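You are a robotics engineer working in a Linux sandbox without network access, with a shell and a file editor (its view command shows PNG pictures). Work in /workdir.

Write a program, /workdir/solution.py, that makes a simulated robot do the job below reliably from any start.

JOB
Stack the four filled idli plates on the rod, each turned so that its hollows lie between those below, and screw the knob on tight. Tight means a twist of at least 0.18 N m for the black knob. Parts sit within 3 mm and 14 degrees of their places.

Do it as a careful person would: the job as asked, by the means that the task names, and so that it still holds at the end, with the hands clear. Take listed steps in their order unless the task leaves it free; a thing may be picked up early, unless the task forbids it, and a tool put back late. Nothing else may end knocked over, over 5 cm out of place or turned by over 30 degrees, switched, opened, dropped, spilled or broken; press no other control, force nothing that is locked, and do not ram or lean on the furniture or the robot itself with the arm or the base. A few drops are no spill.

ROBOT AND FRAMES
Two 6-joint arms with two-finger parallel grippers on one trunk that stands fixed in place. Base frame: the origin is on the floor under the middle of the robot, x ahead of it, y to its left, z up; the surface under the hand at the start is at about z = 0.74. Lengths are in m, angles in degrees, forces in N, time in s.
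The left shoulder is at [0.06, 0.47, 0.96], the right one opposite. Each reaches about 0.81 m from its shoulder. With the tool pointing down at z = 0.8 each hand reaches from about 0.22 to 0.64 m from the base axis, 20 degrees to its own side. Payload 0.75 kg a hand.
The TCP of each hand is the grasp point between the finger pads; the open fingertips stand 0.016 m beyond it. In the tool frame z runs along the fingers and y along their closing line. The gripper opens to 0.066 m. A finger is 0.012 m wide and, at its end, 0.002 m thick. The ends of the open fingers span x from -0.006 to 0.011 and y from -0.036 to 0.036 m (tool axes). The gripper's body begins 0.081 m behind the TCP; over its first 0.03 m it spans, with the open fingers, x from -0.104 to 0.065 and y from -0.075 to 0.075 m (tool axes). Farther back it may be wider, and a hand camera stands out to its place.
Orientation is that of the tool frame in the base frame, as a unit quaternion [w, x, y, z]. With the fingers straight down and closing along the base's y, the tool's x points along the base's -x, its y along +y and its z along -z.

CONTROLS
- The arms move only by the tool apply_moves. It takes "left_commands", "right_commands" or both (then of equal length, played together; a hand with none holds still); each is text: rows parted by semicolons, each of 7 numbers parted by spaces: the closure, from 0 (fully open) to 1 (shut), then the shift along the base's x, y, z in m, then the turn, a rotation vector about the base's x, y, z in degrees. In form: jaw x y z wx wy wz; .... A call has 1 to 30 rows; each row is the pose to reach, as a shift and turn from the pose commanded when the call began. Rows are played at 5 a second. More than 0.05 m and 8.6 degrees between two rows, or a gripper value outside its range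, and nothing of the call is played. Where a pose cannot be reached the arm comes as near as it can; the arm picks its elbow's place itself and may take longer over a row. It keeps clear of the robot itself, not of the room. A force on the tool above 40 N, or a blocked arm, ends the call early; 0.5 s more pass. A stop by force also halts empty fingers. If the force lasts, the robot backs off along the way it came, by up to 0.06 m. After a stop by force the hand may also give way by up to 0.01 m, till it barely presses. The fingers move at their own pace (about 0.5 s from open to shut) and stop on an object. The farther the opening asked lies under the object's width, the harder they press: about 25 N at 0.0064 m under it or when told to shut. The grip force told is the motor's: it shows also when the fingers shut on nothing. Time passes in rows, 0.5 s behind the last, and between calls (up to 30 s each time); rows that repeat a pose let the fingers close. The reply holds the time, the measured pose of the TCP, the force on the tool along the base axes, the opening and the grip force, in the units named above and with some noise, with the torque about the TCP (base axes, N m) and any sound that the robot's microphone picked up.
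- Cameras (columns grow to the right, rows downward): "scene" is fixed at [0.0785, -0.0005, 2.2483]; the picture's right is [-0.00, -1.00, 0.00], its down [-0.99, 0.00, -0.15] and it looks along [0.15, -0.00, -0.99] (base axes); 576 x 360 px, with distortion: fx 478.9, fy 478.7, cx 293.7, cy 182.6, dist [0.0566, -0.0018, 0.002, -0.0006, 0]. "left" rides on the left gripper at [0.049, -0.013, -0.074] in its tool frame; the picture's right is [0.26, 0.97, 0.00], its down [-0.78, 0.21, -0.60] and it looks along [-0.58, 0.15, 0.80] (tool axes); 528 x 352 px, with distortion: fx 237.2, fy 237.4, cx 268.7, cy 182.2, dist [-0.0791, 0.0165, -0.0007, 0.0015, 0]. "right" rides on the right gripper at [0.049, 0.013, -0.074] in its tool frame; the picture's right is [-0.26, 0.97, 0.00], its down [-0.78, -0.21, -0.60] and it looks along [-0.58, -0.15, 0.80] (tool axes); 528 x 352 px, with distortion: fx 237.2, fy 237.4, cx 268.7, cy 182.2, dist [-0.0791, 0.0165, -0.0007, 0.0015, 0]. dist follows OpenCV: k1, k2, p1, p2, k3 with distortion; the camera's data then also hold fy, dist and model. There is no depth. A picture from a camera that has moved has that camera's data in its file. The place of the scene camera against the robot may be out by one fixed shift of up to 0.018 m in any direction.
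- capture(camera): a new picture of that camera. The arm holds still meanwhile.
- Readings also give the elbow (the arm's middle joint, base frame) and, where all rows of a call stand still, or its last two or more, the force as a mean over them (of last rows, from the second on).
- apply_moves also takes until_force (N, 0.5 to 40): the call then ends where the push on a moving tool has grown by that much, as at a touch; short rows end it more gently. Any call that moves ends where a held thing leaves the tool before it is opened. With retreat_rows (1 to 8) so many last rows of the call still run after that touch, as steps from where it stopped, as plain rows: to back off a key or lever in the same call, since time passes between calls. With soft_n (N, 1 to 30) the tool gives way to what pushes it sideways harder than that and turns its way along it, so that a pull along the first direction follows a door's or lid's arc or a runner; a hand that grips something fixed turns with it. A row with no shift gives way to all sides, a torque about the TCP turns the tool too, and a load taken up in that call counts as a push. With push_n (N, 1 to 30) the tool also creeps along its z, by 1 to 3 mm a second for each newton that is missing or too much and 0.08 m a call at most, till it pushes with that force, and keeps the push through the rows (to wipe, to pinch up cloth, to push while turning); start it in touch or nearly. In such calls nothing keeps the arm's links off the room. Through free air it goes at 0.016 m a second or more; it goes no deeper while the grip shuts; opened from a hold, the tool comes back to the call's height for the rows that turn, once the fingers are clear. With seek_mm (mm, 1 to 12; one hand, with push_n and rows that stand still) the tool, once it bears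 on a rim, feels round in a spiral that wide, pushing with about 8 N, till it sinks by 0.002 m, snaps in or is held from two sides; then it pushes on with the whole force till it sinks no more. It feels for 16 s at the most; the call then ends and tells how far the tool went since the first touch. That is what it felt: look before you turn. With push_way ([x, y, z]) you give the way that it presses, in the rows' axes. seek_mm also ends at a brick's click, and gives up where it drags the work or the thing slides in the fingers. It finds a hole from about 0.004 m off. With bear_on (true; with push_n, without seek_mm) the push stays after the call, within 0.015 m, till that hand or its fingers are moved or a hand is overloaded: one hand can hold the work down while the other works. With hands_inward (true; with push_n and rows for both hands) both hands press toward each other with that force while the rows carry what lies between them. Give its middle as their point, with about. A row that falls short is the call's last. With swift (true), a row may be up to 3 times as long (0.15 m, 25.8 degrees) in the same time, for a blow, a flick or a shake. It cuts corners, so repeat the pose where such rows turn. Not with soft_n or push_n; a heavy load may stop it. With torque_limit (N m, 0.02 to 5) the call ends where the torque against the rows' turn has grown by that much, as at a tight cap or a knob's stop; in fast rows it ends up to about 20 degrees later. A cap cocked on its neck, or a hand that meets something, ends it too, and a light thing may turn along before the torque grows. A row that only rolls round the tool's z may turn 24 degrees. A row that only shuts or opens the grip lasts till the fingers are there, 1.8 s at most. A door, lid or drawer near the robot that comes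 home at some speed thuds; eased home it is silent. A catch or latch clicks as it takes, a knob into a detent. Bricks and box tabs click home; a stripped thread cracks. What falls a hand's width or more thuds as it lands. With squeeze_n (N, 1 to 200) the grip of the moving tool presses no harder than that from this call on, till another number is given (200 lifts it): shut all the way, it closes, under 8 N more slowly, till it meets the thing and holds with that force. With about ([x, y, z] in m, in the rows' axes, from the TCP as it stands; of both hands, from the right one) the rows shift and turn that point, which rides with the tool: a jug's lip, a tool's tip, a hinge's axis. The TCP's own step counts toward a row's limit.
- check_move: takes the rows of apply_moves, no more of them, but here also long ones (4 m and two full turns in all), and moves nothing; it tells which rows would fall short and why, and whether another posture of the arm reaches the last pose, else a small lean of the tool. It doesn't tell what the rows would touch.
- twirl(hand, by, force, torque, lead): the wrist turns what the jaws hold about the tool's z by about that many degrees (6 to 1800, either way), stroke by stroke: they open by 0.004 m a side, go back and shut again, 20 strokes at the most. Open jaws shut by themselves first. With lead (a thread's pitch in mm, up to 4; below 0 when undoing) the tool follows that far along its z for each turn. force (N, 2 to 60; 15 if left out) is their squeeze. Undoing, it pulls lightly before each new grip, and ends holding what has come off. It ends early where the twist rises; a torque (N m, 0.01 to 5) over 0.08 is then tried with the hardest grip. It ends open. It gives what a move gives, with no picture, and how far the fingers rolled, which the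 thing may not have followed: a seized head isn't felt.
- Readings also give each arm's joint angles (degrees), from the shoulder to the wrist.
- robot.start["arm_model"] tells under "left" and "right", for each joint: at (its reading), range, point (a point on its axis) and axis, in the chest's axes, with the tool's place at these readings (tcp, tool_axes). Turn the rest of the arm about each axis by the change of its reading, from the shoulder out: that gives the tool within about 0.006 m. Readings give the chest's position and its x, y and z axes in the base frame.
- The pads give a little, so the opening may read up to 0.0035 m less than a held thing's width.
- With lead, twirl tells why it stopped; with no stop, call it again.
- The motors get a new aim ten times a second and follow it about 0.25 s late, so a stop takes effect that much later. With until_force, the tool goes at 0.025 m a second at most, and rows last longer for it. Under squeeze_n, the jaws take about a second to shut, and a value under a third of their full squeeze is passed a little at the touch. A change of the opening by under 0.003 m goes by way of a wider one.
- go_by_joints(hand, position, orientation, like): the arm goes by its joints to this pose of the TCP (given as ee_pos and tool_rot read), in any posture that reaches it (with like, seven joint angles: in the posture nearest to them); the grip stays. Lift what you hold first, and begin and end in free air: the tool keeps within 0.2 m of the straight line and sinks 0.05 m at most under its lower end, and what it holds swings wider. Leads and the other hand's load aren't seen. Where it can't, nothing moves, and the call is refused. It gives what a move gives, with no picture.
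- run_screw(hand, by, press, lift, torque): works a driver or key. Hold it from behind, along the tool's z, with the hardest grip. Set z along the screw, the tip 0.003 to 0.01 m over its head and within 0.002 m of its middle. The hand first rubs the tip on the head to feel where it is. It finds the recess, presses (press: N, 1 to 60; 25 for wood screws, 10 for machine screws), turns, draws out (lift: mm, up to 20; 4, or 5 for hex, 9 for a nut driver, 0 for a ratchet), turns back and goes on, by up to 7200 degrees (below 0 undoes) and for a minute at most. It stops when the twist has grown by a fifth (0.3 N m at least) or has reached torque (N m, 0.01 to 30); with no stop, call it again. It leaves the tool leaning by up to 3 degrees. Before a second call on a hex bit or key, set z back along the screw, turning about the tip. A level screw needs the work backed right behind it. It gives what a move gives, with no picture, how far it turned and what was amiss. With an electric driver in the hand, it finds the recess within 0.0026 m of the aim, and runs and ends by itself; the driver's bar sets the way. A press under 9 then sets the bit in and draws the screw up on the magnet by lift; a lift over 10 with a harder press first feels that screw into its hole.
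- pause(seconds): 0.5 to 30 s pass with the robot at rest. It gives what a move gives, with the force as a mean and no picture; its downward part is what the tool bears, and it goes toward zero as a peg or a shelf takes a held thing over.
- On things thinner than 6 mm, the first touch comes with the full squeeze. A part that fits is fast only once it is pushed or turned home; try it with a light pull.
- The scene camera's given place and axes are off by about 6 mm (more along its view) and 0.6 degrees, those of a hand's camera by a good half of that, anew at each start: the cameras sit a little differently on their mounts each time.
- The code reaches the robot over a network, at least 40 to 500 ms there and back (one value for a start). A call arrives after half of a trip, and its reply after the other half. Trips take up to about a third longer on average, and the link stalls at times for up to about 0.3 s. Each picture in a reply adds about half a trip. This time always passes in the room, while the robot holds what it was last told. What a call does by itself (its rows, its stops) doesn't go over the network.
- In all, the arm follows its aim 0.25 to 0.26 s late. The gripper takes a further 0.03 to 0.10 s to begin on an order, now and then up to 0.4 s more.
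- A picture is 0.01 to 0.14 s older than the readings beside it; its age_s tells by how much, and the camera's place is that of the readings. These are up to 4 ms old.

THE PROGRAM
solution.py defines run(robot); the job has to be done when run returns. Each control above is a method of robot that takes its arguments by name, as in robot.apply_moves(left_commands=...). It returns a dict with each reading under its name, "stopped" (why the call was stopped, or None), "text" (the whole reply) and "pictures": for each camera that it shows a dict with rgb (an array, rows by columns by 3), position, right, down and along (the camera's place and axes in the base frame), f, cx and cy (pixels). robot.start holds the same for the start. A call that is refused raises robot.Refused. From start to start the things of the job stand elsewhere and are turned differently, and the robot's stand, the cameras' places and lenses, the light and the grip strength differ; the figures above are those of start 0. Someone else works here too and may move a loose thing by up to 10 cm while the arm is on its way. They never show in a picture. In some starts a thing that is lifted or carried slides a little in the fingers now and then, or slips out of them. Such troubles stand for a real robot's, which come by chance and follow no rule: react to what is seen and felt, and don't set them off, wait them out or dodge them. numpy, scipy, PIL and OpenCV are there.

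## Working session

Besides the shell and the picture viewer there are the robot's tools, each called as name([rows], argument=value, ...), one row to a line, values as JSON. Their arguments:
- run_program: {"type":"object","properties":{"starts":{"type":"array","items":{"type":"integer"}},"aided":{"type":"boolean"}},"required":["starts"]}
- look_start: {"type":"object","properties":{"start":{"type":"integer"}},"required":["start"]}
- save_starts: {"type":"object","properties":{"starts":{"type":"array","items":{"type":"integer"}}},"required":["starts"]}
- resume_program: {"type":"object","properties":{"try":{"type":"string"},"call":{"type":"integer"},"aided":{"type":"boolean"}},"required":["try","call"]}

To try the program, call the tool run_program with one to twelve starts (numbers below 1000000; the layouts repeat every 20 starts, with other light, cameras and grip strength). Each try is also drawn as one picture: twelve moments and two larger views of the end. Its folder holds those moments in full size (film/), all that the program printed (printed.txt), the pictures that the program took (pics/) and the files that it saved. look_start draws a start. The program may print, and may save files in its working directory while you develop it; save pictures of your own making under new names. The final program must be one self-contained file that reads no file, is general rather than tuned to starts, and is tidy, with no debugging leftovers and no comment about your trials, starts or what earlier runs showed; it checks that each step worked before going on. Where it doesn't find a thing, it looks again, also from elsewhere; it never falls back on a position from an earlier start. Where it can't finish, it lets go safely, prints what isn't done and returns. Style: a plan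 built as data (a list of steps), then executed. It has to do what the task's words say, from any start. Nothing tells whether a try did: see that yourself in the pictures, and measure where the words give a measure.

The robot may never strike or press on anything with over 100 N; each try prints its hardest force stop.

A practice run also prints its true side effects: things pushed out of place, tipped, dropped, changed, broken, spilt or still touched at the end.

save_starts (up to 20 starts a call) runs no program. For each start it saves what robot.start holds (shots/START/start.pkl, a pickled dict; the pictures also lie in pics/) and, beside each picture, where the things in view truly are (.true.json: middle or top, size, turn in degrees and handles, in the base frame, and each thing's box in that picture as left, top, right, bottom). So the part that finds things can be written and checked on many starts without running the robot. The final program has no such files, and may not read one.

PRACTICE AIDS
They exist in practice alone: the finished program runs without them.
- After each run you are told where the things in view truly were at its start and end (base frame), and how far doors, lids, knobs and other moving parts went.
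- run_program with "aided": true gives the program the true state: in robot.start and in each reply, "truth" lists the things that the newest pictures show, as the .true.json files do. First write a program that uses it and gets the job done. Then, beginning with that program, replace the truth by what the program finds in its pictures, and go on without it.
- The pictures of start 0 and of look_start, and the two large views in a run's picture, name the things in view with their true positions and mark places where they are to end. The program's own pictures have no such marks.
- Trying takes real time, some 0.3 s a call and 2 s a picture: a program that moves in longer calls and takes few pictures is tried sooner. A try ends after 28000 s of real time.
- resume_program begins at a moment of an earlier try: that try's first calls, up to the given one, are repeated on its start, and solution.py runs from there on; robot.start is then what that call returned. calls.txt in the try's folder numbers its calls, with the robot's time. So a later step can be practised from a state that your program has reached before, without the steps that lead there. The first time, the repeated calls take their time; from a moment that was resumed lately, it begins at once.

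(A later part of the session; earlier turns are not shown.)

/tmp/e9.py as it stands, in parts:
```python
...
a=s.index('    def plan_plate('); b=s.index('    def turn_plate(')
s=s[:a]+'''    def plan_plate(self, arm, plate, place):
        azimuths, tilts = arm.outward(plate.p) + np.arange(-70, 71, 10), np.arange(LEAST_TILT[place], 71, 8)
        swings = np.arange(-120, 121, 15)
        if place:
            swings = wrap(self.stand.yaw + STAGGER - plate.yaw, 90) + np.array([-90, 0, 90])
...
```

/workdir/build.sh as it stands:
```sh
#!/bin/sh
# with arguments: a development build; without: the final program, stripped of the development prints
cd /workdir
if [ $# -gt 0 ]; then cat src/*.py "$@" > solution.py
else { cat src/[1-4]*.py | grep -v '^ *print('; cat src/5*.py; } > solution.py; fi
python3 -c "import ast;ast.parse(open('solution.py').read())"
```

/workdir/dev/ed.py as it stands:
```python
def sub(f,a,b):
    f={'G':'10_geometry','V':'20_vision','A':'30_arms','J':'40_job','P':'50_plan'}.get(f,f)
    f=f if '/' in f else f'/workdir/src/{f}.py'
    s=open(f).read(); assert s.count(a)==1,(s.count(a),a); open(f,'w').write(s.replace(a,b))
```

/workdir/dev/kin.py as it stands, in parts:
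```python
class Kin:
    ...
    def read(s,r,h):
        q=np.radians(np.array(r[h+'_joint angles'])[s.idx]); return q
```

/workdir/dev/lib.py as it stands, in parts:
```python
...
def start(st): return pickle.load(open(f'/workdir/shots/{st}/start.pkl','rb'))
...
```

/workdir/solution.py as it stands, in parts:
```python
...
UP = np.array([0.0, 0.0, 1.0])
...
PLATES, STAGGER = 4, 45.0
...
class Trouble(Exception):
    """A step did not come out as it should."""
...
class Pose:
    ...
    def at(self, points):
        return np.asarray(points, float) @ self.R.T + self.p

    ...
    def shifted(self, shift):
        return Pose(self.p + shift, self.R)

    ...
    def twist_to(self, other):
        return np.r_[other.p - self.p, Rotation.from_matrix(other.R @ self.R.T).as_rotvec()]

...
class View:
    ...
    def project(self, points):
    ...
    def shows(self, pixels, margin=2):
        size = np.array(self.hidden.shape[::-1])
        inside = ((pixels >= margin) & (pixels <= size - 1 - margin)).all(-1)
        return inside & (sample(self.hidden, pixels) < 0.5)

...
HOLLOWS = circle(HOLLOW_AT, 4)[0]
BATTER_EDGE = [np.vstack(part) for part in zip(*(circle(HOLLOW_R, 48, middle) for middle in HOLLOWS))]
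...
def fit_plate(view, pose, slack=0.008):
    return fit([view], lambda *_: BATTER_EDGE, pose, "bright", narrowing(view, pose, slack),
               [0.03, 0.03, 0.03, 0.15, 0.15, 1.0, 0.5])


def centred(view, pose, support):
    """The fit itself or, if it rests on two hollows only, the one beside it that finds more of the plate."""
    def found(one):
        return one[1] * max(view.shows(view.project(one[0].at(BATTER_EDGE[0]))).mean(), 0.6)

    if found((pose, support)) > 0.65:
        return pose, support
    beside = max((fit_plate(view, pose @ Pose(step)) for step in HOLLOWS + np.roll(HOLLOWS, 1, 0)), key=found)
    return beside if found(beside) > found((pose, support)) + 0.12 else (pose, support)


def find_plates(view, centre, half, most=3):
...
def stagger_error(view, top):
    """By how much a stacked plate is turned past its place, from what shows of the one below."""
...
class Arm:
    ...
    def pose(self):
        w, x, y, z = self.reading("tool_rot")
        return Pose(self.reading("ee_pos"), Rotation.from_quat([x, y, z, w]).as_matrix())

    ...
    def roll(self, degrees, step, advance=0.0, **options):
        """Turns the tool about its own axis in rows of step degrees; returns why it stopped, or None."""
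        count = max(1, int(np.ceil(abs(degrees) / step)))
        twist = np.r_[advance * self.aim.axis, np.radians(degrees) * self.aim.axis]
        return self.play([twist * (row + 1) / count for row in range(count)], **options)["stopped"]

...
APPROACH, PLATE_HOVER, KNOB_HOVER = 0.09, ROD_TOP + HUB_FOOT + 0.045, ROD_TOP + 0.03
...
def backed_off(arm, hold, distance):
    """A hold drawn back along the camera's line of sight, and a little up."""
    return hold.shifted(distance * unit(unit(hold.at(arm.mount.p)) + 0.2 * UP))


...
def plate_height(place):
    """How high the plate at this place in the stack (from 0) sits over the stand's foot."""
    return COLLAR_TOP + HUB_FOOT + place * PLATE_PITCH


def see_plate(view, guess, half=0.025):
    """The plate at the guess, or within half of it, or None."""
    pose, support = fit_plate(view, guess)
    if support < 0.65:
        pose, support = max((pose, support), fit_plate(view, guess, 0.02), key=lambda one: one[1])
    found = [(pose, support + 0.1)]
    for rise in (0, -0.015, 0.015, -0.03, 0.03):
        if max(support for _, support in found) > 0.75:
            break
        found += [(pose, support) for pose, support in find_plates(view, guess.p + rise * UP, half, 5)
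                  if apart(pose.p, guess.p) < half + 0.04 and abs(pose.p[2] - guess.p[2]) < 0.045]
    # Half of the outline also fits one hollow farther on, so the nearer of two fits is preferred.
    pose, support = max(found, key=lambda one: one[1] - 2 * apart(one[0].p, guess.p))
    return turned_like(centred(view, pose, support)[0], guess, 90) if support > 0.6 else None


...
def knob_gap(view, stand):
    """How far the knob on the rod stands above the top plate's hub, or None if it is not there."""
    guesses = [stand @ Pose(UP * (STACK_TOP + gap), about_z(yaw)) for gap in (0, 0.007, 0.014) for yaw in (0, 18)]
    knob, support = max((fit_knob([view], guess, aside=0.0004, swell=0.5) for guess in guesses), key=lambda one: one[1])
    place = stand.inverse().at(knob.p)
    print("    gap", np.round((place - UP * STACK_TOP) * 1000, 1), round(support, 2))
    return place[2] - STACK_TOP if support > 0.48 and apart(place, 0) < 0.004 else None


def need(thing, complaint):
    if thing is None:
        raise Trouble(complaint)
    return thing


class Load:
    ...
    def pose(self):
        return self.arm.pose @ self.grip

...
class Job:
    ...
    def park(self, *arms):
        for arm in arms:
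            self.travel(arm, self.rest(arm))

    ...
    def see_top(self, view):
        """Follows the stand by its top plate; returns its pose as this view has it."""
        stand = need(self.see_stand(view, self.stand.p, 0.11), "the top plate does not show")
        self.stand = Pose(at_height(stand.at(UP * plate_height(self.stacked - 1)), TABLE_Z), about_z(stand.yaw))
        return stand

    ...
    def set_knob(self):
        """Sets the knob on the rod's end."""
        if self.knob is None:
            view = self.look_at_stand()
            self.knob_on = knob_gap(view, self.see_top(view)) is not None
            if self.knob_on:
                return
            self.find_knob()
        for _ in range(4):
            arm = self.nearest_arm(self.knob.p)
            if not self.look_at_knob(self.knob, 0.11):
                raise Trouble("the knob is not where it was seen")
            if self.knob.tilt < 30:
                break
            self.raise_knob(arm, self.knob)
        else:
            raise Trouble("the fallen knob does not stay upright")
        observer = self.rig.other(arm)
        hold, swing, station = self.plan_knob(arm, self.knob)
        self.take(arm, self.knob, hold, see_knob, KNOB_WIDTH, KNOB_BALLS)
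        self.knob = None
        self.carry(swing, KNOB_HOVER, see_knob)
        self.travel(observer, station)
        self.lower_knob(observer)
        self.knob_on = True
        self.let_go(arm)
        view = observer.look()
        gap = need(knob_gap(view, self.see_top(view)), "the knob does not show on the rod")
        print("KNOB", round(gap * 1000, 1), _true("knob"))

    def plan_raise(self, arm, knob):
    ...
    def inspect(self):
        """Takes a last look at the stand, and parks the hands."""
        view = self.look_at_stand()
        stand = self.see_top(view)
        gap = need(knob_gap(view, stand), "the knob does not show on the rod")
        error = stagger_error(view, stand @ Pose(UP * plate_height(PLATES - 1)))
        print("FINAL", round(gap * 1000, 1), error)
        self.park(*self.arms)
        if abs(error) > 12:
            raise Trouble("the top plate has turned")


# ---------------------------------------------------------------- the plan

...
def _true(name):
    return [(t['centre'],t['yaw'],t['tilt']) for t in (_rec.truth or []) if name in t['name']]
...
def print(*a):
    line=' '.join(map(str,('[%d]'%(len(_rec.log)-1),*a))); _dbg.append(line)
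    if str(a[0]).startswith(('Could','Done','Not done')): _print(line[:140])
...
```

```bash
cd /workdir; python3 - <<'EOF'
exec(open('/workdir/dev/ed.py').read())
sub('J','support > 0.48 and','support > 0.42 and')
sub('J','''        gap = need(knob_gap(view, self.see_top(view)), "the knob does not show on the rod")
        print("KNOB", round(gap * 1000, 1), _true("knob"))
''','''        need(knob_gap(view, self.see_top(view)), "the knob does not show on the rod")
''')
sub('J','''        error = stagger_error(view, stand @ Pose(UP * plate_height(PLATES - 1)))
        print("FINAL", round(gap * 1000, 1), error)
        self.park(*self.arms)
        if abs(error) > 12:
            raise Trouble("the top plate has turned")
''','''        error = stagger_error(view, stand @ Pose(UP * plate_height(PLATES - 1)))
        print("FINAL", round(gap * 1000, 1), error)
        self.park(*self.arms)
        if gap > 0.0025:
            raise Trouble("the knob is not down on the top plate")
        if abs(error) > 12:
            raise Trouble("the top plate has turned")
''')
EOF
grep -h FINAL runs/03[0123]_start*/debug.txt | awk '{print $3}' | sort -n | tr '\n' ' '; echo; grep -h FINAL runs/03[0123]_start*/debug.txt | awk '{print $4}' | sort -n | tr '\n' ' '; echo
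./build.sh; awk 'length>120{print FILENAME": "FNR": "length}' solution.py; grep -n "print\|_true\|open(" solution.py; python3 - <<'EOF'
import ast,collections
src=open('/workdir/solution.py').read(); T=ast.parse(src)
# unused locals and globals
names=collections.Counter(n.id for n in ast.walk(T) if isinstance(n,ast.Name) and isinstance(n.ctx,ast.Load))
attrs=collections.Counter(n.attr for n in ast.walk(T) if isinstance(n,ast.Attribute) and isinstance(n.ctx,ast.Load))
for n in T.body:
    if isinstance(n,ast.Assign):
        for t in ast.walk(n):
            if isinstance(t,ast.Name) and isinstance(t.ctx,ast.Store) and not names[t.id] and t.id!='_': print('unused global',t.id)
for f in ast.walk(T):
    if isinstance(f,ast.FunctionDef):
        if not names[f.name] and not attrs[f.name] and not f.name.startswith('__'): print('unused def',f.name)
        st={n.id for n in ast.walk(f) if isinstance(n,ast.Name) and isinstance(n.ctx,ast.Store)}|{a.arg for a in f.args.args}
        ld={n.id for n in ast.walk(f) if isinstance(n,ast.Name) and isinstance(n.ctx,ast.Load)}
        if st-ld-{'_','self'}: print(f.name,st-ld-{'_','self'})
for n in ast.walk(T):
    if isinstance(n,ast.Attribute) and isinstance(n.ctx,ast.Store) and not attrs[n.attr]: print('unused attr',n.attr)
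EOF
```

```text
-0.6 -0.5 -0.5 -0.5 -0.5 -0.5 -0.5 -0.4 -0.4 -0.4 -0.3 -0.3 -0.3 -0.3 -0.3 -0.3 -0.3 -0.2 -0.2 -0.2 -0.1 -0.1 -0.1 -0.0 -0.0 -0.0 0.0 0.0 0.0 0.1 0.1 0.1 0.1 0.2 0.2 0.2 0.3 0.4 0.4 0.4 0.5 0.5 0.5 0.6 0.6 0.6 
-6.0 -4.5 -3.0 -3.0 -1.5 -1.5 -1.5 -1.5 -1.5 -1.5 -1.5 0.0 0.0 0.0 0.0 0.0 0.0 0.0 0.0 0.0 0.0 0.0 0.0 0.0 0.0 0.0 0.0 0.0 0.0 0.0 0.0 0.0 0.0 0.0 0.0 0.0 0.0 0.0 0.0 0.0 0.0 1.5 1.5 1.5 1.5 4.5 
solution.py: 1436: 123
solution.py: 1440: 124
1622:        print(f"Could not {name}: {trouble}.")
1635:            print("Not done: " + "; ".join(name for name, _, _ in PLAN[number:]) + ".")
1637:    print("Done: the plates are stacked and the knob is tight.")
unused def run
reach_over_knob {'error'}
```

View /workdir/runs/033_start57/film.png

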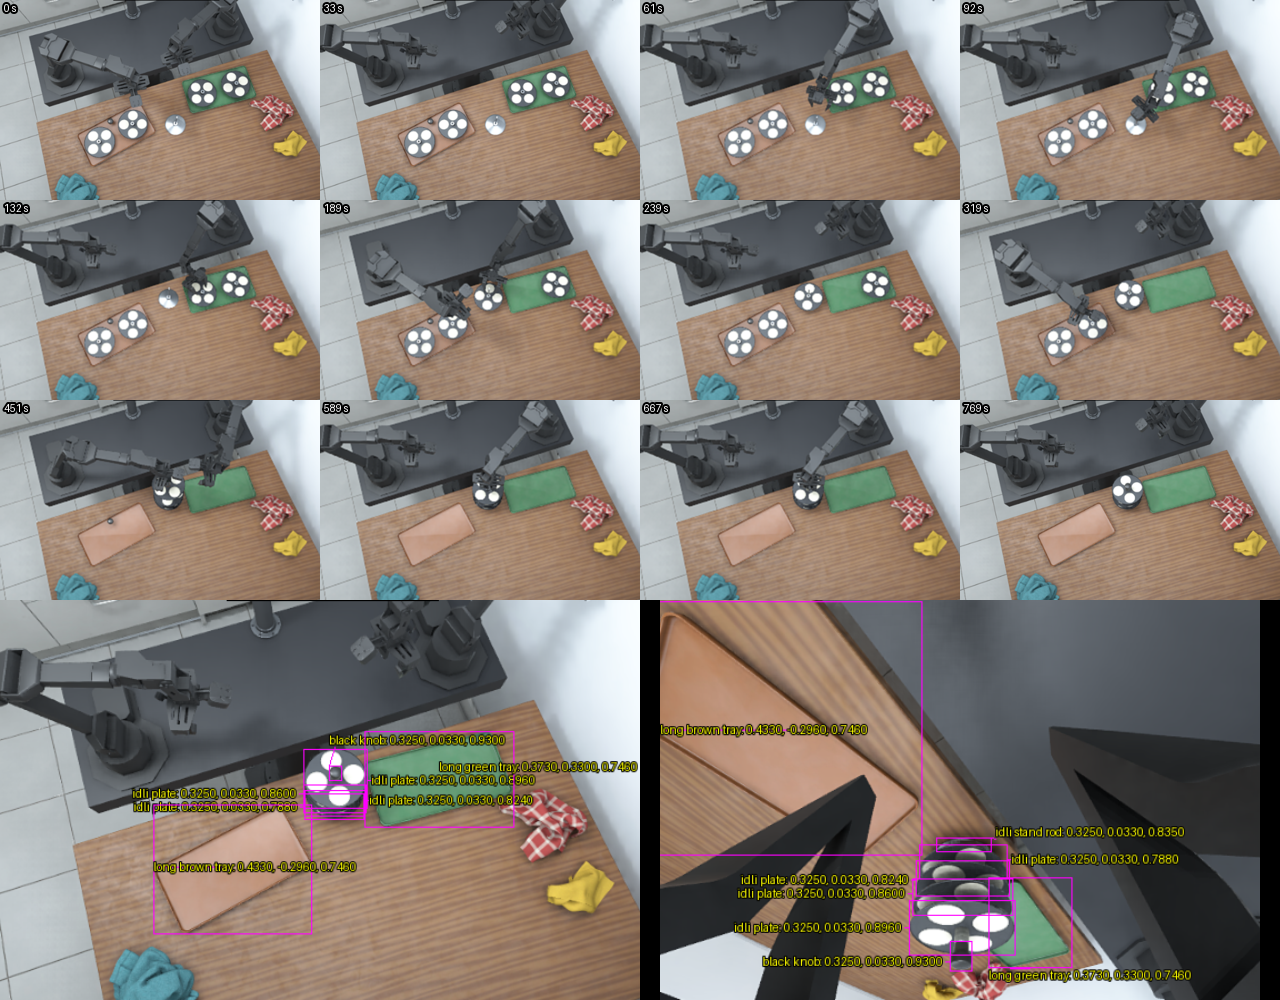

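```bash
cd /workdir; sed -n '1434,1441p' solution.py; ls runs/033_start57 runs/033_start57/film; grep -n "error = arm.pose.twist_to(goal)" src/40_job.py
```

```text
        grips = [(side, by) for side in (0, 90, 180, 270) for by in (0, min(knob.tilt, 90))
                 if (side % 180 == 0 if by else knob.tilt < 135)]
        for azimuth, (side, by), tilt, swing in itertools.product(azimuths, grips, range(-60, 71, 10), range(-90, 91, 30)):
            hold = Pose((HEAD_R + 0.003) * UP, leaning(azimuth + side, tilt)) @ Pose(-PAD)
            raised = resting(spot, about_z(azimuth + swing) @ about_y(-by) @ about_z(-azimuth) @ knob.R)
            start, end = ground @ hold, raised @ knob.inverse() @ ground @ hold
            poses = [ground @ backed_off(arm, hold, APPROACH), start, start.shifted(0.05 * UP), end.shifted(0.05 * UP), end]
            merit = (by + min(arm.room(*poses), 15) + 0.2 * min(start.tilt, end.tilt) - 0.03 * abs(swing)
runs/033_start57:
calls.txt
debug.txt
film
film.png
log.pkl
pics
printed.txt
solution.py
states.pkl

runs/033_start57/film:
00_0s.png
01_33s.png
02_61s.png
03_92s.png
04_132s.png
05_189s.png
06_239s.png
07_319s.png
08_451s.png
09_589s.png
10_667s.png
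11_769s.png
842:            error = arm.pose.twist_to(goal)
```

```bash
cd /workdir; python3 - <<'EOF'
exec(open('/workdir/dev/ed.py').read())
sub('J','''        for azimuth, (side, by), tilt, swing in itertools.product(azimuths, grips, range(-60, 71, 10), range(-90, 91, 30)):
''','''        tilts, swings = range(-60, 71, 10), range(-90, 91, 30)
        for azimuth, (side, by), tilt, swing in itertools.product(azimuths, grips, tilts, swings):
''')
sub('J','''            poses = [ground @ backed_off(arm, hold, APPROACH), start, start.shifted(0.05 * UP), end.shifted(0.05 * UP), end]
''','''            poses = [ground @ backed_off(arm, hold, APPROACH), start,
                     start.shifted(0.05 * UP), end.shifted(0.05 * UP), end]
''')
sub('J','''            error = arm.pose.twist_to(goal)
            print("  over", np.round(error[:3] * 1000, 1), np.round(np.degrees(error[3:]), 1), round(gap * 1000, 1), _true("knob"))
''','''            print("  over", np.round(arm.pose.twist_to(goal)[:3] * 1000, 1), round(gap * 1000, 1), _true("knob"))
''')
sub('V','''def centred(view, pose, support):
    """The fit itself or, if it rests on two hollows only, the one beside it that finds more of the plate."""
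    def found(one):
        return one[1] * max(view.shows(view.project(one[0].at(BATTER_EDGE[0]))).mean(), 0.6)

    if found((pose, support)) > 0.65:
        return pose, support
    beside = max((fit_plate(view, pose @ Pose(step)) for step in HOLLOWS + np.roll(HOLLOWS, 1, 0)), key=found)
    return beside if found(beside) > found((pose, support)) + 0.12 else (pose, support)
''','''def centred(view, pose, support):
    """A plate's fitted pose or, if that rests on two hollows only, the one beside it that finds more."""
    def found(one):
        return one[1] * max(view.shows(view.project(one[0].at(BATTER_EDGE[0]))).mean(), 0.6)

    share = found((pose, support))
    if share > 0.65:
        return pose
    beside = max((fit_plate(view, pose @ Pose(step)) for step in HOLLOWS + np.roll(HOLLOWS, 1, 0)), key=found)
    return beside[0] if found(beside) > share + 0.12 else pose
''')
sub('J','centred(view, pose, support)[0]','centred(view, pose, support)')
EOF
./build.sh; awk 'length>120{print FILENAME": "FNR": "length}' solution.py; grep -n "^ *#" solution.py; wc solution.py; md5sum solution.py; rm -rf /tmp/src_034; cp -r src /tmp/src_034; cp solution.py /tmp/final_034.py
python3 - <<'EOF'
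import ast,builtins,symtable
src=open('/workdir/solution.py').read(); G={}; exec(src,G)
def walk(t):
    for s in t.get_symbols():
        if s.is_global() and s.is_referenced() and s.get_name() not in G and not hasattr(builtins,s.get_name()): print('undefined',t.get_name(),s.get_name())
    for c in t.get_children(): walk(c)
walk(symtable.symtable(src,'s','exec')); print('ok')
EOF
```

```text
17:# A plate's origin is the middle of its batter's surface.
22:# The stand's origin and the knob's are the middle of their undersides.
32:# ---------------------------------------------------------------- geometry
134:# ---------------------------------------------------------------- cameras
142:        # Mostly colour and little brightness: it tells steel from the table in spite of glare.
209:        # Glare can make the steel almost as pale as the batter, so the palest steps count most.
273:# ---------------------------------------------------------------- plates
335:# ---------------------------------------------------------------- the stand
381:# ---------------------------------------------------------------- the knob
387:# How the knob may come to rest: upright, on its side or on its head.
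446:# ---------------------------------------------------------------- the fingers
448:# Corners of a finger's outline in the tool frame, y counted from its inner face.
484:# ---------------------------------------------------------------- arms
489:# An upward force that the joints' friction cannot account for.
491:# How far each joint surely trails its command before friction lets it follow.
493:# The joint angles within which the arm is neither stretched out nor near a stop or a dead point.
497:# The hand as balls (x, y, z, radius) in the tool frame.
710:# ---------------------------------------------------------------- the job
714:# The point of the pads that goes on the axis of what they grip, and their lowest corner.
716:# The least lean at which the rod misses the hand as a plate goes down, by its place in the stack.
718:# The leans at which the fingers take a hub from the side, clear of the rod and the knob.
724:# The wrist's twist at rest that counts as tight: the 0.18 N m asked, its own friction and a margin.
766:    # Half of the outline also fits one hollow farther on, so the nearer of two fits is preferred.
832:    # ------------------------------------------------------------ keeping clear
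895:    # ------------------------------------------------------------ finding things
1049:    # ------------------------------------------------------------ the stand
1128:    # ------------------------------------------------------------ taking and letting go
1258:            # A plate that slipped over the rod and lies nowhere on the table has gone down the rod.
1263:    # ------------------------------------------------------------ the plates
1396:    # ------------------------------------------------------------ the knob
1539:        # Coming from above, the arm follows the knob down without pulling at it.
1603:# ---------------------------------------------------------------- the plan
 1639  9375 80080 solution.py
fd806daca281eba2490b0ff1adaa248c  solution.py
undefined top part
undefined top z
undefined top radius
undefined top yaw
undefined top xs
undefined top ys
undefined top x
undefined top y
ok
```

run_program(starts=[68,69,70,71,72,73,74,75,76,77,78,79], aided=false)

```text
start 68: the program ran to its end; ended at 696 s after 455 calls; force stops 0; side effects: none; picture: runs/034_start68/film.png
truly, at the start (base frame, m): idli stand rod middle [0.529, -0.027, 0.835], turned -67.0 degrees; idli plate middle [0.403, 0.393, 0.762], turned 100.0 degrees; idli plate middle [0.403, 0.193, 0.762], turned 122.0 degrees; idli plate middle [0.477, -0.231, 0.762], turned 151.0 degrees; idli plate middle [0.471, -0.431, 0.762], turned 109.0 degrees; black knob middle [0.402, -0.329, 0.76], turned 88.0 degrees; long brown tray middle [0.474, -0.331, 0.746], turned -92.0 degrees; long green tray middle [0.403, 0.293, 0.746], turned -90.0 degrees
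truly, at the end (base frame, m): idli stand rod middle [0.359, -0.063, 0.835], turned -87.0 degrees; idli plate middle [0.359, -0.062, 0.824], turned 119.0 degrees; idli plate middle [0.36, -0.063, 0.788], turned 74.0 degrees; idli plate middle [0.359, -0.063, 0.86], turned 164.0 degrees; idli plate middle [0.359, -0.063, 0.896], turned -151.0 degrees; black knob middle [0.359, -0.063, 0.93], turned 121.0 degrees; long green tray middle [0.403, 0.293, 0.746], turned -90.0 degrees
Done: the plates are stacked and the knob is tight.

start 69: the program ran to its end; ended at 808 s after 509 calls; force stops 0; side effects: none; picture: runs/034_start69/film.png
truly, at the start (base frame, m): idli stand rod middle [0.469, -0.026, 0.835], turned -118.0 degrees; idli plate middle [0.372, 0.417, 0.762], turned 99.0 degrees; idli plate middle [0.368, 0.217, 0.762], turned 121.0 degrees; idli plate middle [0.443, -0.244, 0.762], turned 139.0 degrees; idli plate middle [0.394, -0.438, 0.762], turned 97.0 degrees; black knob middle [0.349, -0.324, 0.76], turned 76.0 degrees; long brown tray middle [0.418, -0.341, 0.746], turned -104.0 degrees; long green tray middle [0.37, 0.317, 0.746], turned -91.0 degrees
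truly, at the end (base frame, m): idli stand rod middle [0.359, -0.05, 0.835], turned -127.0 degrees; idli plate middle [0.359, -0.051, 0.824], turned 139.0 degrees; idli plate middle [0.359, -0.051, 0.788], turned -176.0 degrees; idli plate middle [0.358, -0.05, 0.86], turned 94.0 degrees; idli plate middle [0.358, -0.05, 0.896], turned 48.0 degrees; black knob middle [0.359, -0.05, 0.93], turned -1.0 degrees; long green tray middle [0.37, 0.317, 0.746], turned -91.0 degrees; long brown tray middle [0.418, -0.341, 0.746], turned -104.0 degrees
Done: the plates are stacked and the knob is tight.

start 70: the program ran to its end; ended at 888 s after 513 calls; force stops 0; side effects: none; picture: runs/034_start70/film.png
truly, at the start (base frame, m): idli stand rod middle [0.45, 0.048, 0.835], turned -83.0 degrees; idli plate middle [0.377, 0.444, 0.762], turned 103.0 degrees; idli plate middle [0.387, 0.244, 0.762], turned 125.0 degrees; idli plate middle [0.46, -0.153, 0.762], turned 140.0 degrees; idli plate middle [0.414, -0.348, 0.762], turned 98.0 degrees; black knob middle [0.367, -0.234, 0.76], turned 77.0 degrees; long green tray middle [0.382, 0.344, 0.746], turned -87.0 degrees; long brown tray middle [0.437, -0.251, 0.746], turned -103.0 degrees
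truly, at the end (base frame, m): idli stand rod middle [0.354, 0.062, 0.835], turned -136.0 degrees; idli plate middle [0.354, 0.062, 0.824], turned 39.0 degrees; idli plate middle [0.354, 0.061, 0.788], turned 84.0 degrees; idli plate middle [0.354, 0.061, 0.86], turned 174.0 degrees; idli plate middle [0.354, 0.062, 0.896], turned 38.0 degrees; black knob middle [0.354, 0.062, 0.93], turned 67.0 degrees; long green tray middle [0.382, 0.344, 0.746], turned -87.0 degrees; long brown tray middle [0.437, -0.251, 0.746], turned -103.0 degrees
Could not stack plate 1: it slipped out of the fingers.
Could not stack plate 2: the left arm was stopped: stopped in row 7 (left hand): the held thing left the tool; the commanded pose is now the measured one.
Done: the plates are stacked and the knob is tight.

start 71: the program ran to its end; ended at 801 s after 541 calls; force stops 0; side effects: none; picture: runs/034_start71/film.png
truly, at the start (base frame, m): idli stand rod middle [0.419, -0.005, 0.835], turned -163.0 degrees; idli plate middle [0.376, 0.396, 0.762], turned 105.0 degrees; idli plate middle [0.392, 0.197, 0.762], turned 127.0 degrees; idli plate middle [0.458, -0.225, 0.762], turned 147.0 degrees; idli plate middle [0.437, -0.424, 0.762], turned 105.0 degrees; black knob middle [0.376, -0.318, 0.76], turned 84.0 degrees; long green tray middle [0.384, 0.297, 0.746], turned -85.0 degrees; long brown tray middle [0.448, -0.325, 0.746], turned -96.0 degrees
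truly, at the end (base frame, m): idli stand rod middle [0.334, -0.06, 0.835], turned 133.0 degrees; idli plate middle [0.333, -0.06, 0.824], turned 0.0 degrees; idli plate middle [0.333, -0.06, 0.788], turned 45.0 degrees; idli plate middle [0.333, -0.06, 0.86], turned 135.0 degrees; idli plate middle [0.333, -0.06, 0.896], turned 0.0 degrees; black knob middle [0.334, -0.06, 0.93], turned 75.0 degrees; long green tray middle [0.384, 0.297, 0.746], turned -85.0 degrees; long brown tray middle [0.448, -0.325, 0.746], turned -96.0 degrees
Could not stack plate 3: the right arm was stopped: stopped in row 13 (right hand): the held thing left the tool; the commanded pose is now the measured one.
Done: the plates are stacked and the knob is tight.

start 72: the program ran to its end; ended at 873 s after 468 calls; force stops 0; side effects: none; picture: runs/034_start72/film.png
truly, at the start (base frame, m): idli stand rod middle [0.532, 0.031, 0.835], turned -107.0 degrees; idli plate middle [0.424, 0.463, 0.762], turned 97.0 degrees; idli plate middle [0.413, 0.264, 0.762], turned 119.0 degrees; idli plate middle [0.456, -0.169, 0.762], turned 159.0 degrees; idli plate middle [0.478, -0.368, 0.762], turned 117.0 degrees; black knob middle [0.396, -0.277, 0.76], turned 96.0 degrees; long brown tray middle [0.467, -0.269, 0.746], turned -84.0 degrees; long green tray middle [0.419, 0.364, 0.746], turned -93.0 degrees
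truly, at the end (base frame, m): idli stand rod middle [0.37, 0.079, 0.835], turned 133.0 degrees; idli plate middle [0.369, 0.079, 0.824], turned -94.0 degrees; idli plate middle [0.369, 0.079, 0.788], turned -48.0 degrees; idli plate middle [0.37, 0.079, 0.86], turned 41.0 degrees; idli plate middle [0.37, 0.079, 0.896], turned 85.0 degrees; black knob middle [0.37, 0.079, 0.93], turned -72.0 degrees; long green tray middle [0.419, 0.364, 0.746], turned -93.0 degrees
Done: the plates are stacked and the knob is tight.

start 73: the program ran to its end; ended at 749 s after 469 calls; force stops 0; side effects: none; picture: runs/034_start73/film.png
truly, at the start (base frame, m): idli stand rod middle [0.479, 0.154, 0.835], turned -83.0 degrees; idli plate middle [0.339, 0.554, 0.762], turned 97.0 degrees; idli plate middle [0.329, 0.354, 0.762], turned 119.0 degrees; idli plate middle [0.373, -0.043, 0.762], turned 156.0 degrees; idli plate middle [0.382, -0.243, 0.762], turned 114.0 degrees; black knob middle [0.306, -0.146, 0.76], turned 93.0 degrees; long brown tray middle [0.377, -0.143, 0.746], turned -87.0 degrees; long green tray middle [0.334, 0.454, 0.746], turned -93.0 degrees
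truly, at the end (base frame, m): idli stand rod middle [0.288, 0.113, 0.835], turned -103.0 degrees; idli plate middle [0.288, 0.113, 0.824], turned -20.0 degrees; idli plate middle [0.288, 0.113, 0.788], turned 115.0 degrees; idli plate middle [0.288, 0.114, 0.86], turned -156.0 degrees; idli plate middle [0.288, 0.114, 0.896], turned 69.0 degrees; black knob middle [0.288, 0.113, 0.93], turned -13.0 degrees; long green tray middle [0.334, 0.454, 0.746], turned -93.0 degrees; long brown tray middle [0.377, -0.143, 0.746], turned -87.0 degrees
Could not set the knob on the rod: it is not where it was seen.
Done: the plates are stacked and the knob is tight.

start 74: the program ran to its end; ended at 1062 s after 545 calls; force stops 0; side effects: none; picture: runs/034_start74/film.png
truly, at the start (base frame, m): idli stand rod middle [0.473, -0.064, 0.835], turned -64.0 degrees; idli plate middle [0.344, 0.362, 0.762], turned 101.0 degrees; idli plate middle [0.347, 0.162, 0.762], turned 123.0 degrees; idli plate middle [0.359, -0.289, 0.762], turned 145.0 degrees; idli plate middle [0.33, -0.487, 0.762], turned 103.0 degrees; black knob middle [0.274, -0.378, 0.76], turned 82.0 degrees; long brown tray middle [0.345, -0.388, 0.746], turned -98.0 degrees; long green tray middle [0.346, 0.262, 0.746], turned -89.0 degrees
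truly, at the end (base frame, m): idli stand rod middle [0.365, -0.069, 0.835], turned -145.0 degrees; idli plate middle [0.365, -0.069, 0.824], turned 13.0 degrees; idli plate middle [0.365, -0.07, 0.788], turned 59.0 degrees; idli plate middle [0.365, -0.069, 0.86], turned 148.0 degrees; idli plate middle [0.365, -0.069, 0.896], turned 13.0 degrees; black knob middle [0.365, -0.069, 0.93], turned 47.0 degrees; long green tray middle [0.346, 0.262, 0.746], turned -89.0 degrees; long brown tray middle [0.345, -0.388, 0.746], turned -98.0 degrees
Done: the plates are stacked and the knob is tight.

start 75: the program ran to its end; ended at 904 s after 546 calls; force stops 0; side effects: none; picture: runs/034_start75/film.png
truly, at the start (base frame, m): idli stand rod middle [0.415, 0.021, 0.835], turned -95.0 degrees; idli plate middle [0.328, 0.462, 0.762], turned 102.0 degrees; idli plate middle [0.336, 0.262, 0.762], turned 124.0 degrees; idli plate middle [0.391, -0.181, 0.762], turned 152.0 degrees; idli plate middle [0.387, -0.381, 0.762], turned 110.0 degrees; black knob middle [0.317, -0.28, 0.76], turned 89.0 degrees; long brown tray middle [0.389, -0.281, 0.746], turned -91.0 degrees; long green tray middle [0.332, 0.362, 0.746], turned -88.0 degrees; teal t-shirt middle [0.62, -0.518, 0.772]
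truly, at the end (base frame, m): idli stand rod middle [0.377, 0.068, 0.835], turned -127.0 degrees; idli plate middle [0.377, 0.067, 0.824], turned -12.0 degrees; idli plate middle [0.377, 0.068, 0.788], turned 123.0 degrees; idli plate middle [0.378, 0.068, 0.86], turned 122.0 degrees; idli plate middle [0.377, 0.068, 0.896], turned 165.0 degrees; black knob middle [0.377, 0.068, 0.93], turned -55.0 degrees; long green tray middle [0.332, 0.362, 0.746], turned -88.0 degrees; long brown tray middle [0.389, -0.281, 0.746], turned -91.0 degrees
Done: the plates are stacked and the knob is tight.

start 76: the program ran to its end; ended at 1039 s after 532 calls; force stops 0; side effects: none; picture: runs/034_start76/film.png
truly, at the start (base frame, m): idli stand rod middle [0.442, 0.089, 0.835], turned -98.0 degrees; idli plate middle [0.368, 0.492, 0.762], turned 99.0 degrees; idli plate middle [0.364, 0.292, 0.762], turned 121.0 degrees; idli plate middle [0.394, -0.116, 0.762], turned 173.0 degrees; idli plate middle [0.471, -0.318, 0.762], turned 112.0 degrees; black knob middle [0.36, -0.235, 0.76], turned 110.0 degrees; long brown tray middle [0.428, -0.21, 0.746], turned -70.0 degrees; long green tray middle [0.366, 0.392, 0.746], turned -91.0 degrees
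truly, at the end (base frame, m): idli stand rod middle [0.372, 0.071, 0.835], turned -148.0 degrees; idli plate middle [0.371, 0.07, 0.824], turned 7.0 degrees; idli plate middle [0.371, 0.07, 0.788], turned 142.0 degrees; idli plate middle [0.371, 0.07, 0.86], turned 52.0 degrees; idli plate middle [0.371, 0.07, 0.896], turned -173.0 degrees; black knob middle [0.372, 0.071, 0.93], turned 100.0 degrees; long green tray middle [0.366, 0.392, 0.746], turned -91.0 degrees; long brown tray middle [0.428, -0.21, 0.746], turned -70.0 degrees
Could not bring the stand within reach: the stand has been moved.
Could not stack plate 2: it slipped out of the fingers.
Done: the plates are stacked and the knob is tight.

start 77: the program ran to its end; ended at 764 s after 522 calls; force stops 0; side effects: none; picture: runs/034_start77/film.png
truly, at the start (base frame, m): idli stand rod middle [0.489, 0.025, 0.835], turned -86.0 degrees; idli plate middle [0.379, 0.429, 0.762], turned 96.0 degrees; idli plate middle [0.366, 0.23, 0.762], turned 118.0 degrees; idli plate middle [0.415, -0.197, 0.762], turned 163.0 degrees; idli plate middle [0.451, -0.394, 0.762], turned 121.0 degrees; black knob middle [0.362, -0.309, 0.76], turned 100.0 degrees; long brown tray middle [0.433, -0.296, 0.746], turned -80.0 degrees; long green tray middle [0.373, 0.33, 0.746], turned -94.0 degrees
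truly, at the end (base frame, m): idli stand rod middle [0.319, 0.03, 0.835], turned -169.0 degrees; idli plate middle [0.319, 0.03, 0.824], turned -64.0 degrees; idli plate middle [0.318, 0.03, 0.788], turned -18.0 degrees; idli plate middle [0.319, 0.03, 0.86], turned 69.0 degrees; idli plate middle [0.319, 0.03, 0.896], turned 24.0 degrees; black knob middle [0.319, 0.03, 0.93], turned -47.0 degrees; long green tray middle [0.373, 0.33, 0.746], turned -94.0 degrees; long brown tray middle [0.433, -0.296, 0.746], turned -80.0 degrees
Done: the plates are stacked and the knob is tight.

start 78: the program ran to its end; ended at 861 s after 487 calls; force stops 0; side effects: none; picture: runs/034_start78/film.png
truly, at the start (base frame, m): idli stand rod middle [0.388, 0.064, 0.835], turned -90.0 degrees; idli plate middle [0.339, 0.472, 0.762], turned 102.0 degrees; idli plate middle [0.345, 0.272, 0.762], turned 124.0 degrees; idli plate middle [0.434, -0.146, 0.762], turned 151.0 degrees; idli plate middle [0.428, -0.346, 0.762], turned 109.0 degrees; black knob middle [0.359, -0.244, 0.76], turned 88.0 degrees; long brown tray middle [0.431, -0.246, 0.746], turned -92.0 degrees; long green tray middle [0.342, 0.372, 0.746], turned -88.0 degrees
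truly, at the end (base frame, m): idli stand rod middle [0.389, 0.067, 0.835], turned 61.0 degrees; idli plate middle [0.389, 0.067, 0.824], turned 155.0 degrees; idli plate middle [0.389, 0.068, 0.788], turned -70.0 degrees; idli plate middle [0.389, 0.067, 0.86], turned 19.0 degrees; idli plate middle [0.389, 0.067, 0.896], turned -27.0 degrees; black knob middle [0.389, 0.067, 0.93], turned -67.0 degrees; long green tray middle [0.342, 0.372, 0.746], turned -88.0 degrees; long brown tray middle [0.431, -0.246, 0.746], turned -92.0 degrees
Done: the plates are stacked and the knob is tight.

start 79: the program ran to its end; ended at 752 s after 494 calls; force stops 0; side effects: none; picture: runs/034_start79/film.png
truly, at the start (base frame, m): idli stand rod middle [0.484, 0.105, 0.835], turned -64.0 degrees; idli plate middle [0.378, 0.515, 0.762], turned 99.0 degrees; idli plate middle [0.376, 0.315, 0.762], turned 121.0 degrees; idli plate middle [0.47, -0.099, 0.762], turned 154.0 degrees; idli plate middle [0.472, -0.299, 0.762], turned 112.0 degrees; black knob middle [0.399, -0.199, 0.76], turned 91.0 degrees; long green tray middle [0.377, 0.415, 0.746], turned -91.0 degrees; long brown tray middle [0.471, -0.199, 0.746], turned -89.0 degrees
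truly, at the end (base frame, m): idli stand rod middle [0.343, 0.063, 0.835], turned -98.0 degrees; idli plate middle [0.343, 0.062, 0.824], turned 14.0 degrees; idli plate middle [0.344, 0.062, 0.788], turned -31.0 degrees; idli plate middle [0.343, 0.063, 0.86], turned 149.0 degrees; idli plate middle [0.343, 0.063, 0.896], turned -166.0 degrees; black knob middle [0.343, 0.063, 0.93], turned -18.0 degrees; long green tray middle [0.377, 0.415, 0.746], turned -91.0 degrees
Could not bring the stand within reach: the stand has been moved.
Done: the plates are stacked and the knob is tight.
```

```bash
cd /workdir; md5sum solution.py runs/034_start68/solution.py; ls runs/034_start68; tail -32 runs/034_start68/calls.txt | cut -c1-230; python3 - <<'EOF'
Y={68:(74,119,164,-151),69:(-176,139,94,48),70:(84,39,174,38),71:(45,0,135,0),72:(-48,-94,41,85),73:(115,-20,-156,69),74:(59,13,148,13),75:(123,-12,122,165),76:(142,7,52,-173),77:(-18,-64,69,24),78:(-70,155,19,-27),79:(-31,14,149,-166)}
for k,y in Y.items(): print(k,[(b-a)%90-45 for a,b in zip(y,y[1:])])
import cv2,glob,numpy as np
ims=[]
for k in Y:
    f=sorted(glob.glob(f'/workdir/runs/034_start{k}/film/*.png'))[-1]; im=cv2.resize(cv2.imread(f),(480,300)); cv2.putText(im,str(k),(5,20),0,0.7,(0,0,255),2); ims.append(im)
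cv2.imwrite('/tmp/m1.png',np.vstack([np.hstack(ims[i:i+4]) for i in (0,4,8)]))
ims=[]
for k in Y:
    f=sorted(glob.glob(f'/workdir/runs/034_start{k}/pics/*.png'))[-1]; im=cv2.resize(cv2.imread(f),(480,320)); cv2.putText(im,str(k),(5,20),0,0.7,(0,0,255),2); ims.append(im)
cv2.imwrite('/tmp/m2.png',np.vstack([np.hstack(ims[i:i+4]) for i in (0,4,8)]))
EOF
```

```text
fd806daca281eba2490b0ff1adaa248c  solution.py
fd806daca281eba2490b0ff1adaa248c  runs/034_start68/solution.py
calls.txt
film
film.png
pics
printed.txt
solution.py
424 640.9 s capture
425 642.9 s apply_moves
426 644.5 s apply_moves
427 646.1 s apply_moves
428 648.0 s apply_moves
429 649.4 s apply_moves
430 651.0 s apply_moves
431 653.0 s apply_moves
432 654.4 s apply_moves
433 655.9 s apply_moves
434 657.9 s apply_moves
435 659.3 s apply_moves
436 660.8 s apply_moves
437 662.8 s apply_moves
438 664.2 s apply_moves
439 665.8 s apply_moves
440 667.7 s apply_moves
441 669.1 s apply_moves
442 670.7 s apply_moves
443 672.6 s apply_moves
444 674.0 s apply_moves
445 675.6 s apply_moves
446 677.6 s apply_moves
447 679.0 s apply_moves
448 680.1 s apply_moves
449 683.1 s apply_moves
450 685.5 s apply_moves
451 687.9 s apply_moves
452 689.5 s apply_moves
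453 692.9 s apply_moves
454 693.0 s capture
455 696.0 s apply_moves
68 [0, 0, 0]
69 [0, 0, -1]
70 [0, 0, -1]
71 [0, 0, 0]
72 [-1, 0, -1]
73 [0, -1, 0]
74 [-1, 0, 0]
75 [0, -1, -2]
76 [0, 0, 0]
77 [-1, -2, 0]
78 [0, -1, -1]
79 [0, 0, 0]
```

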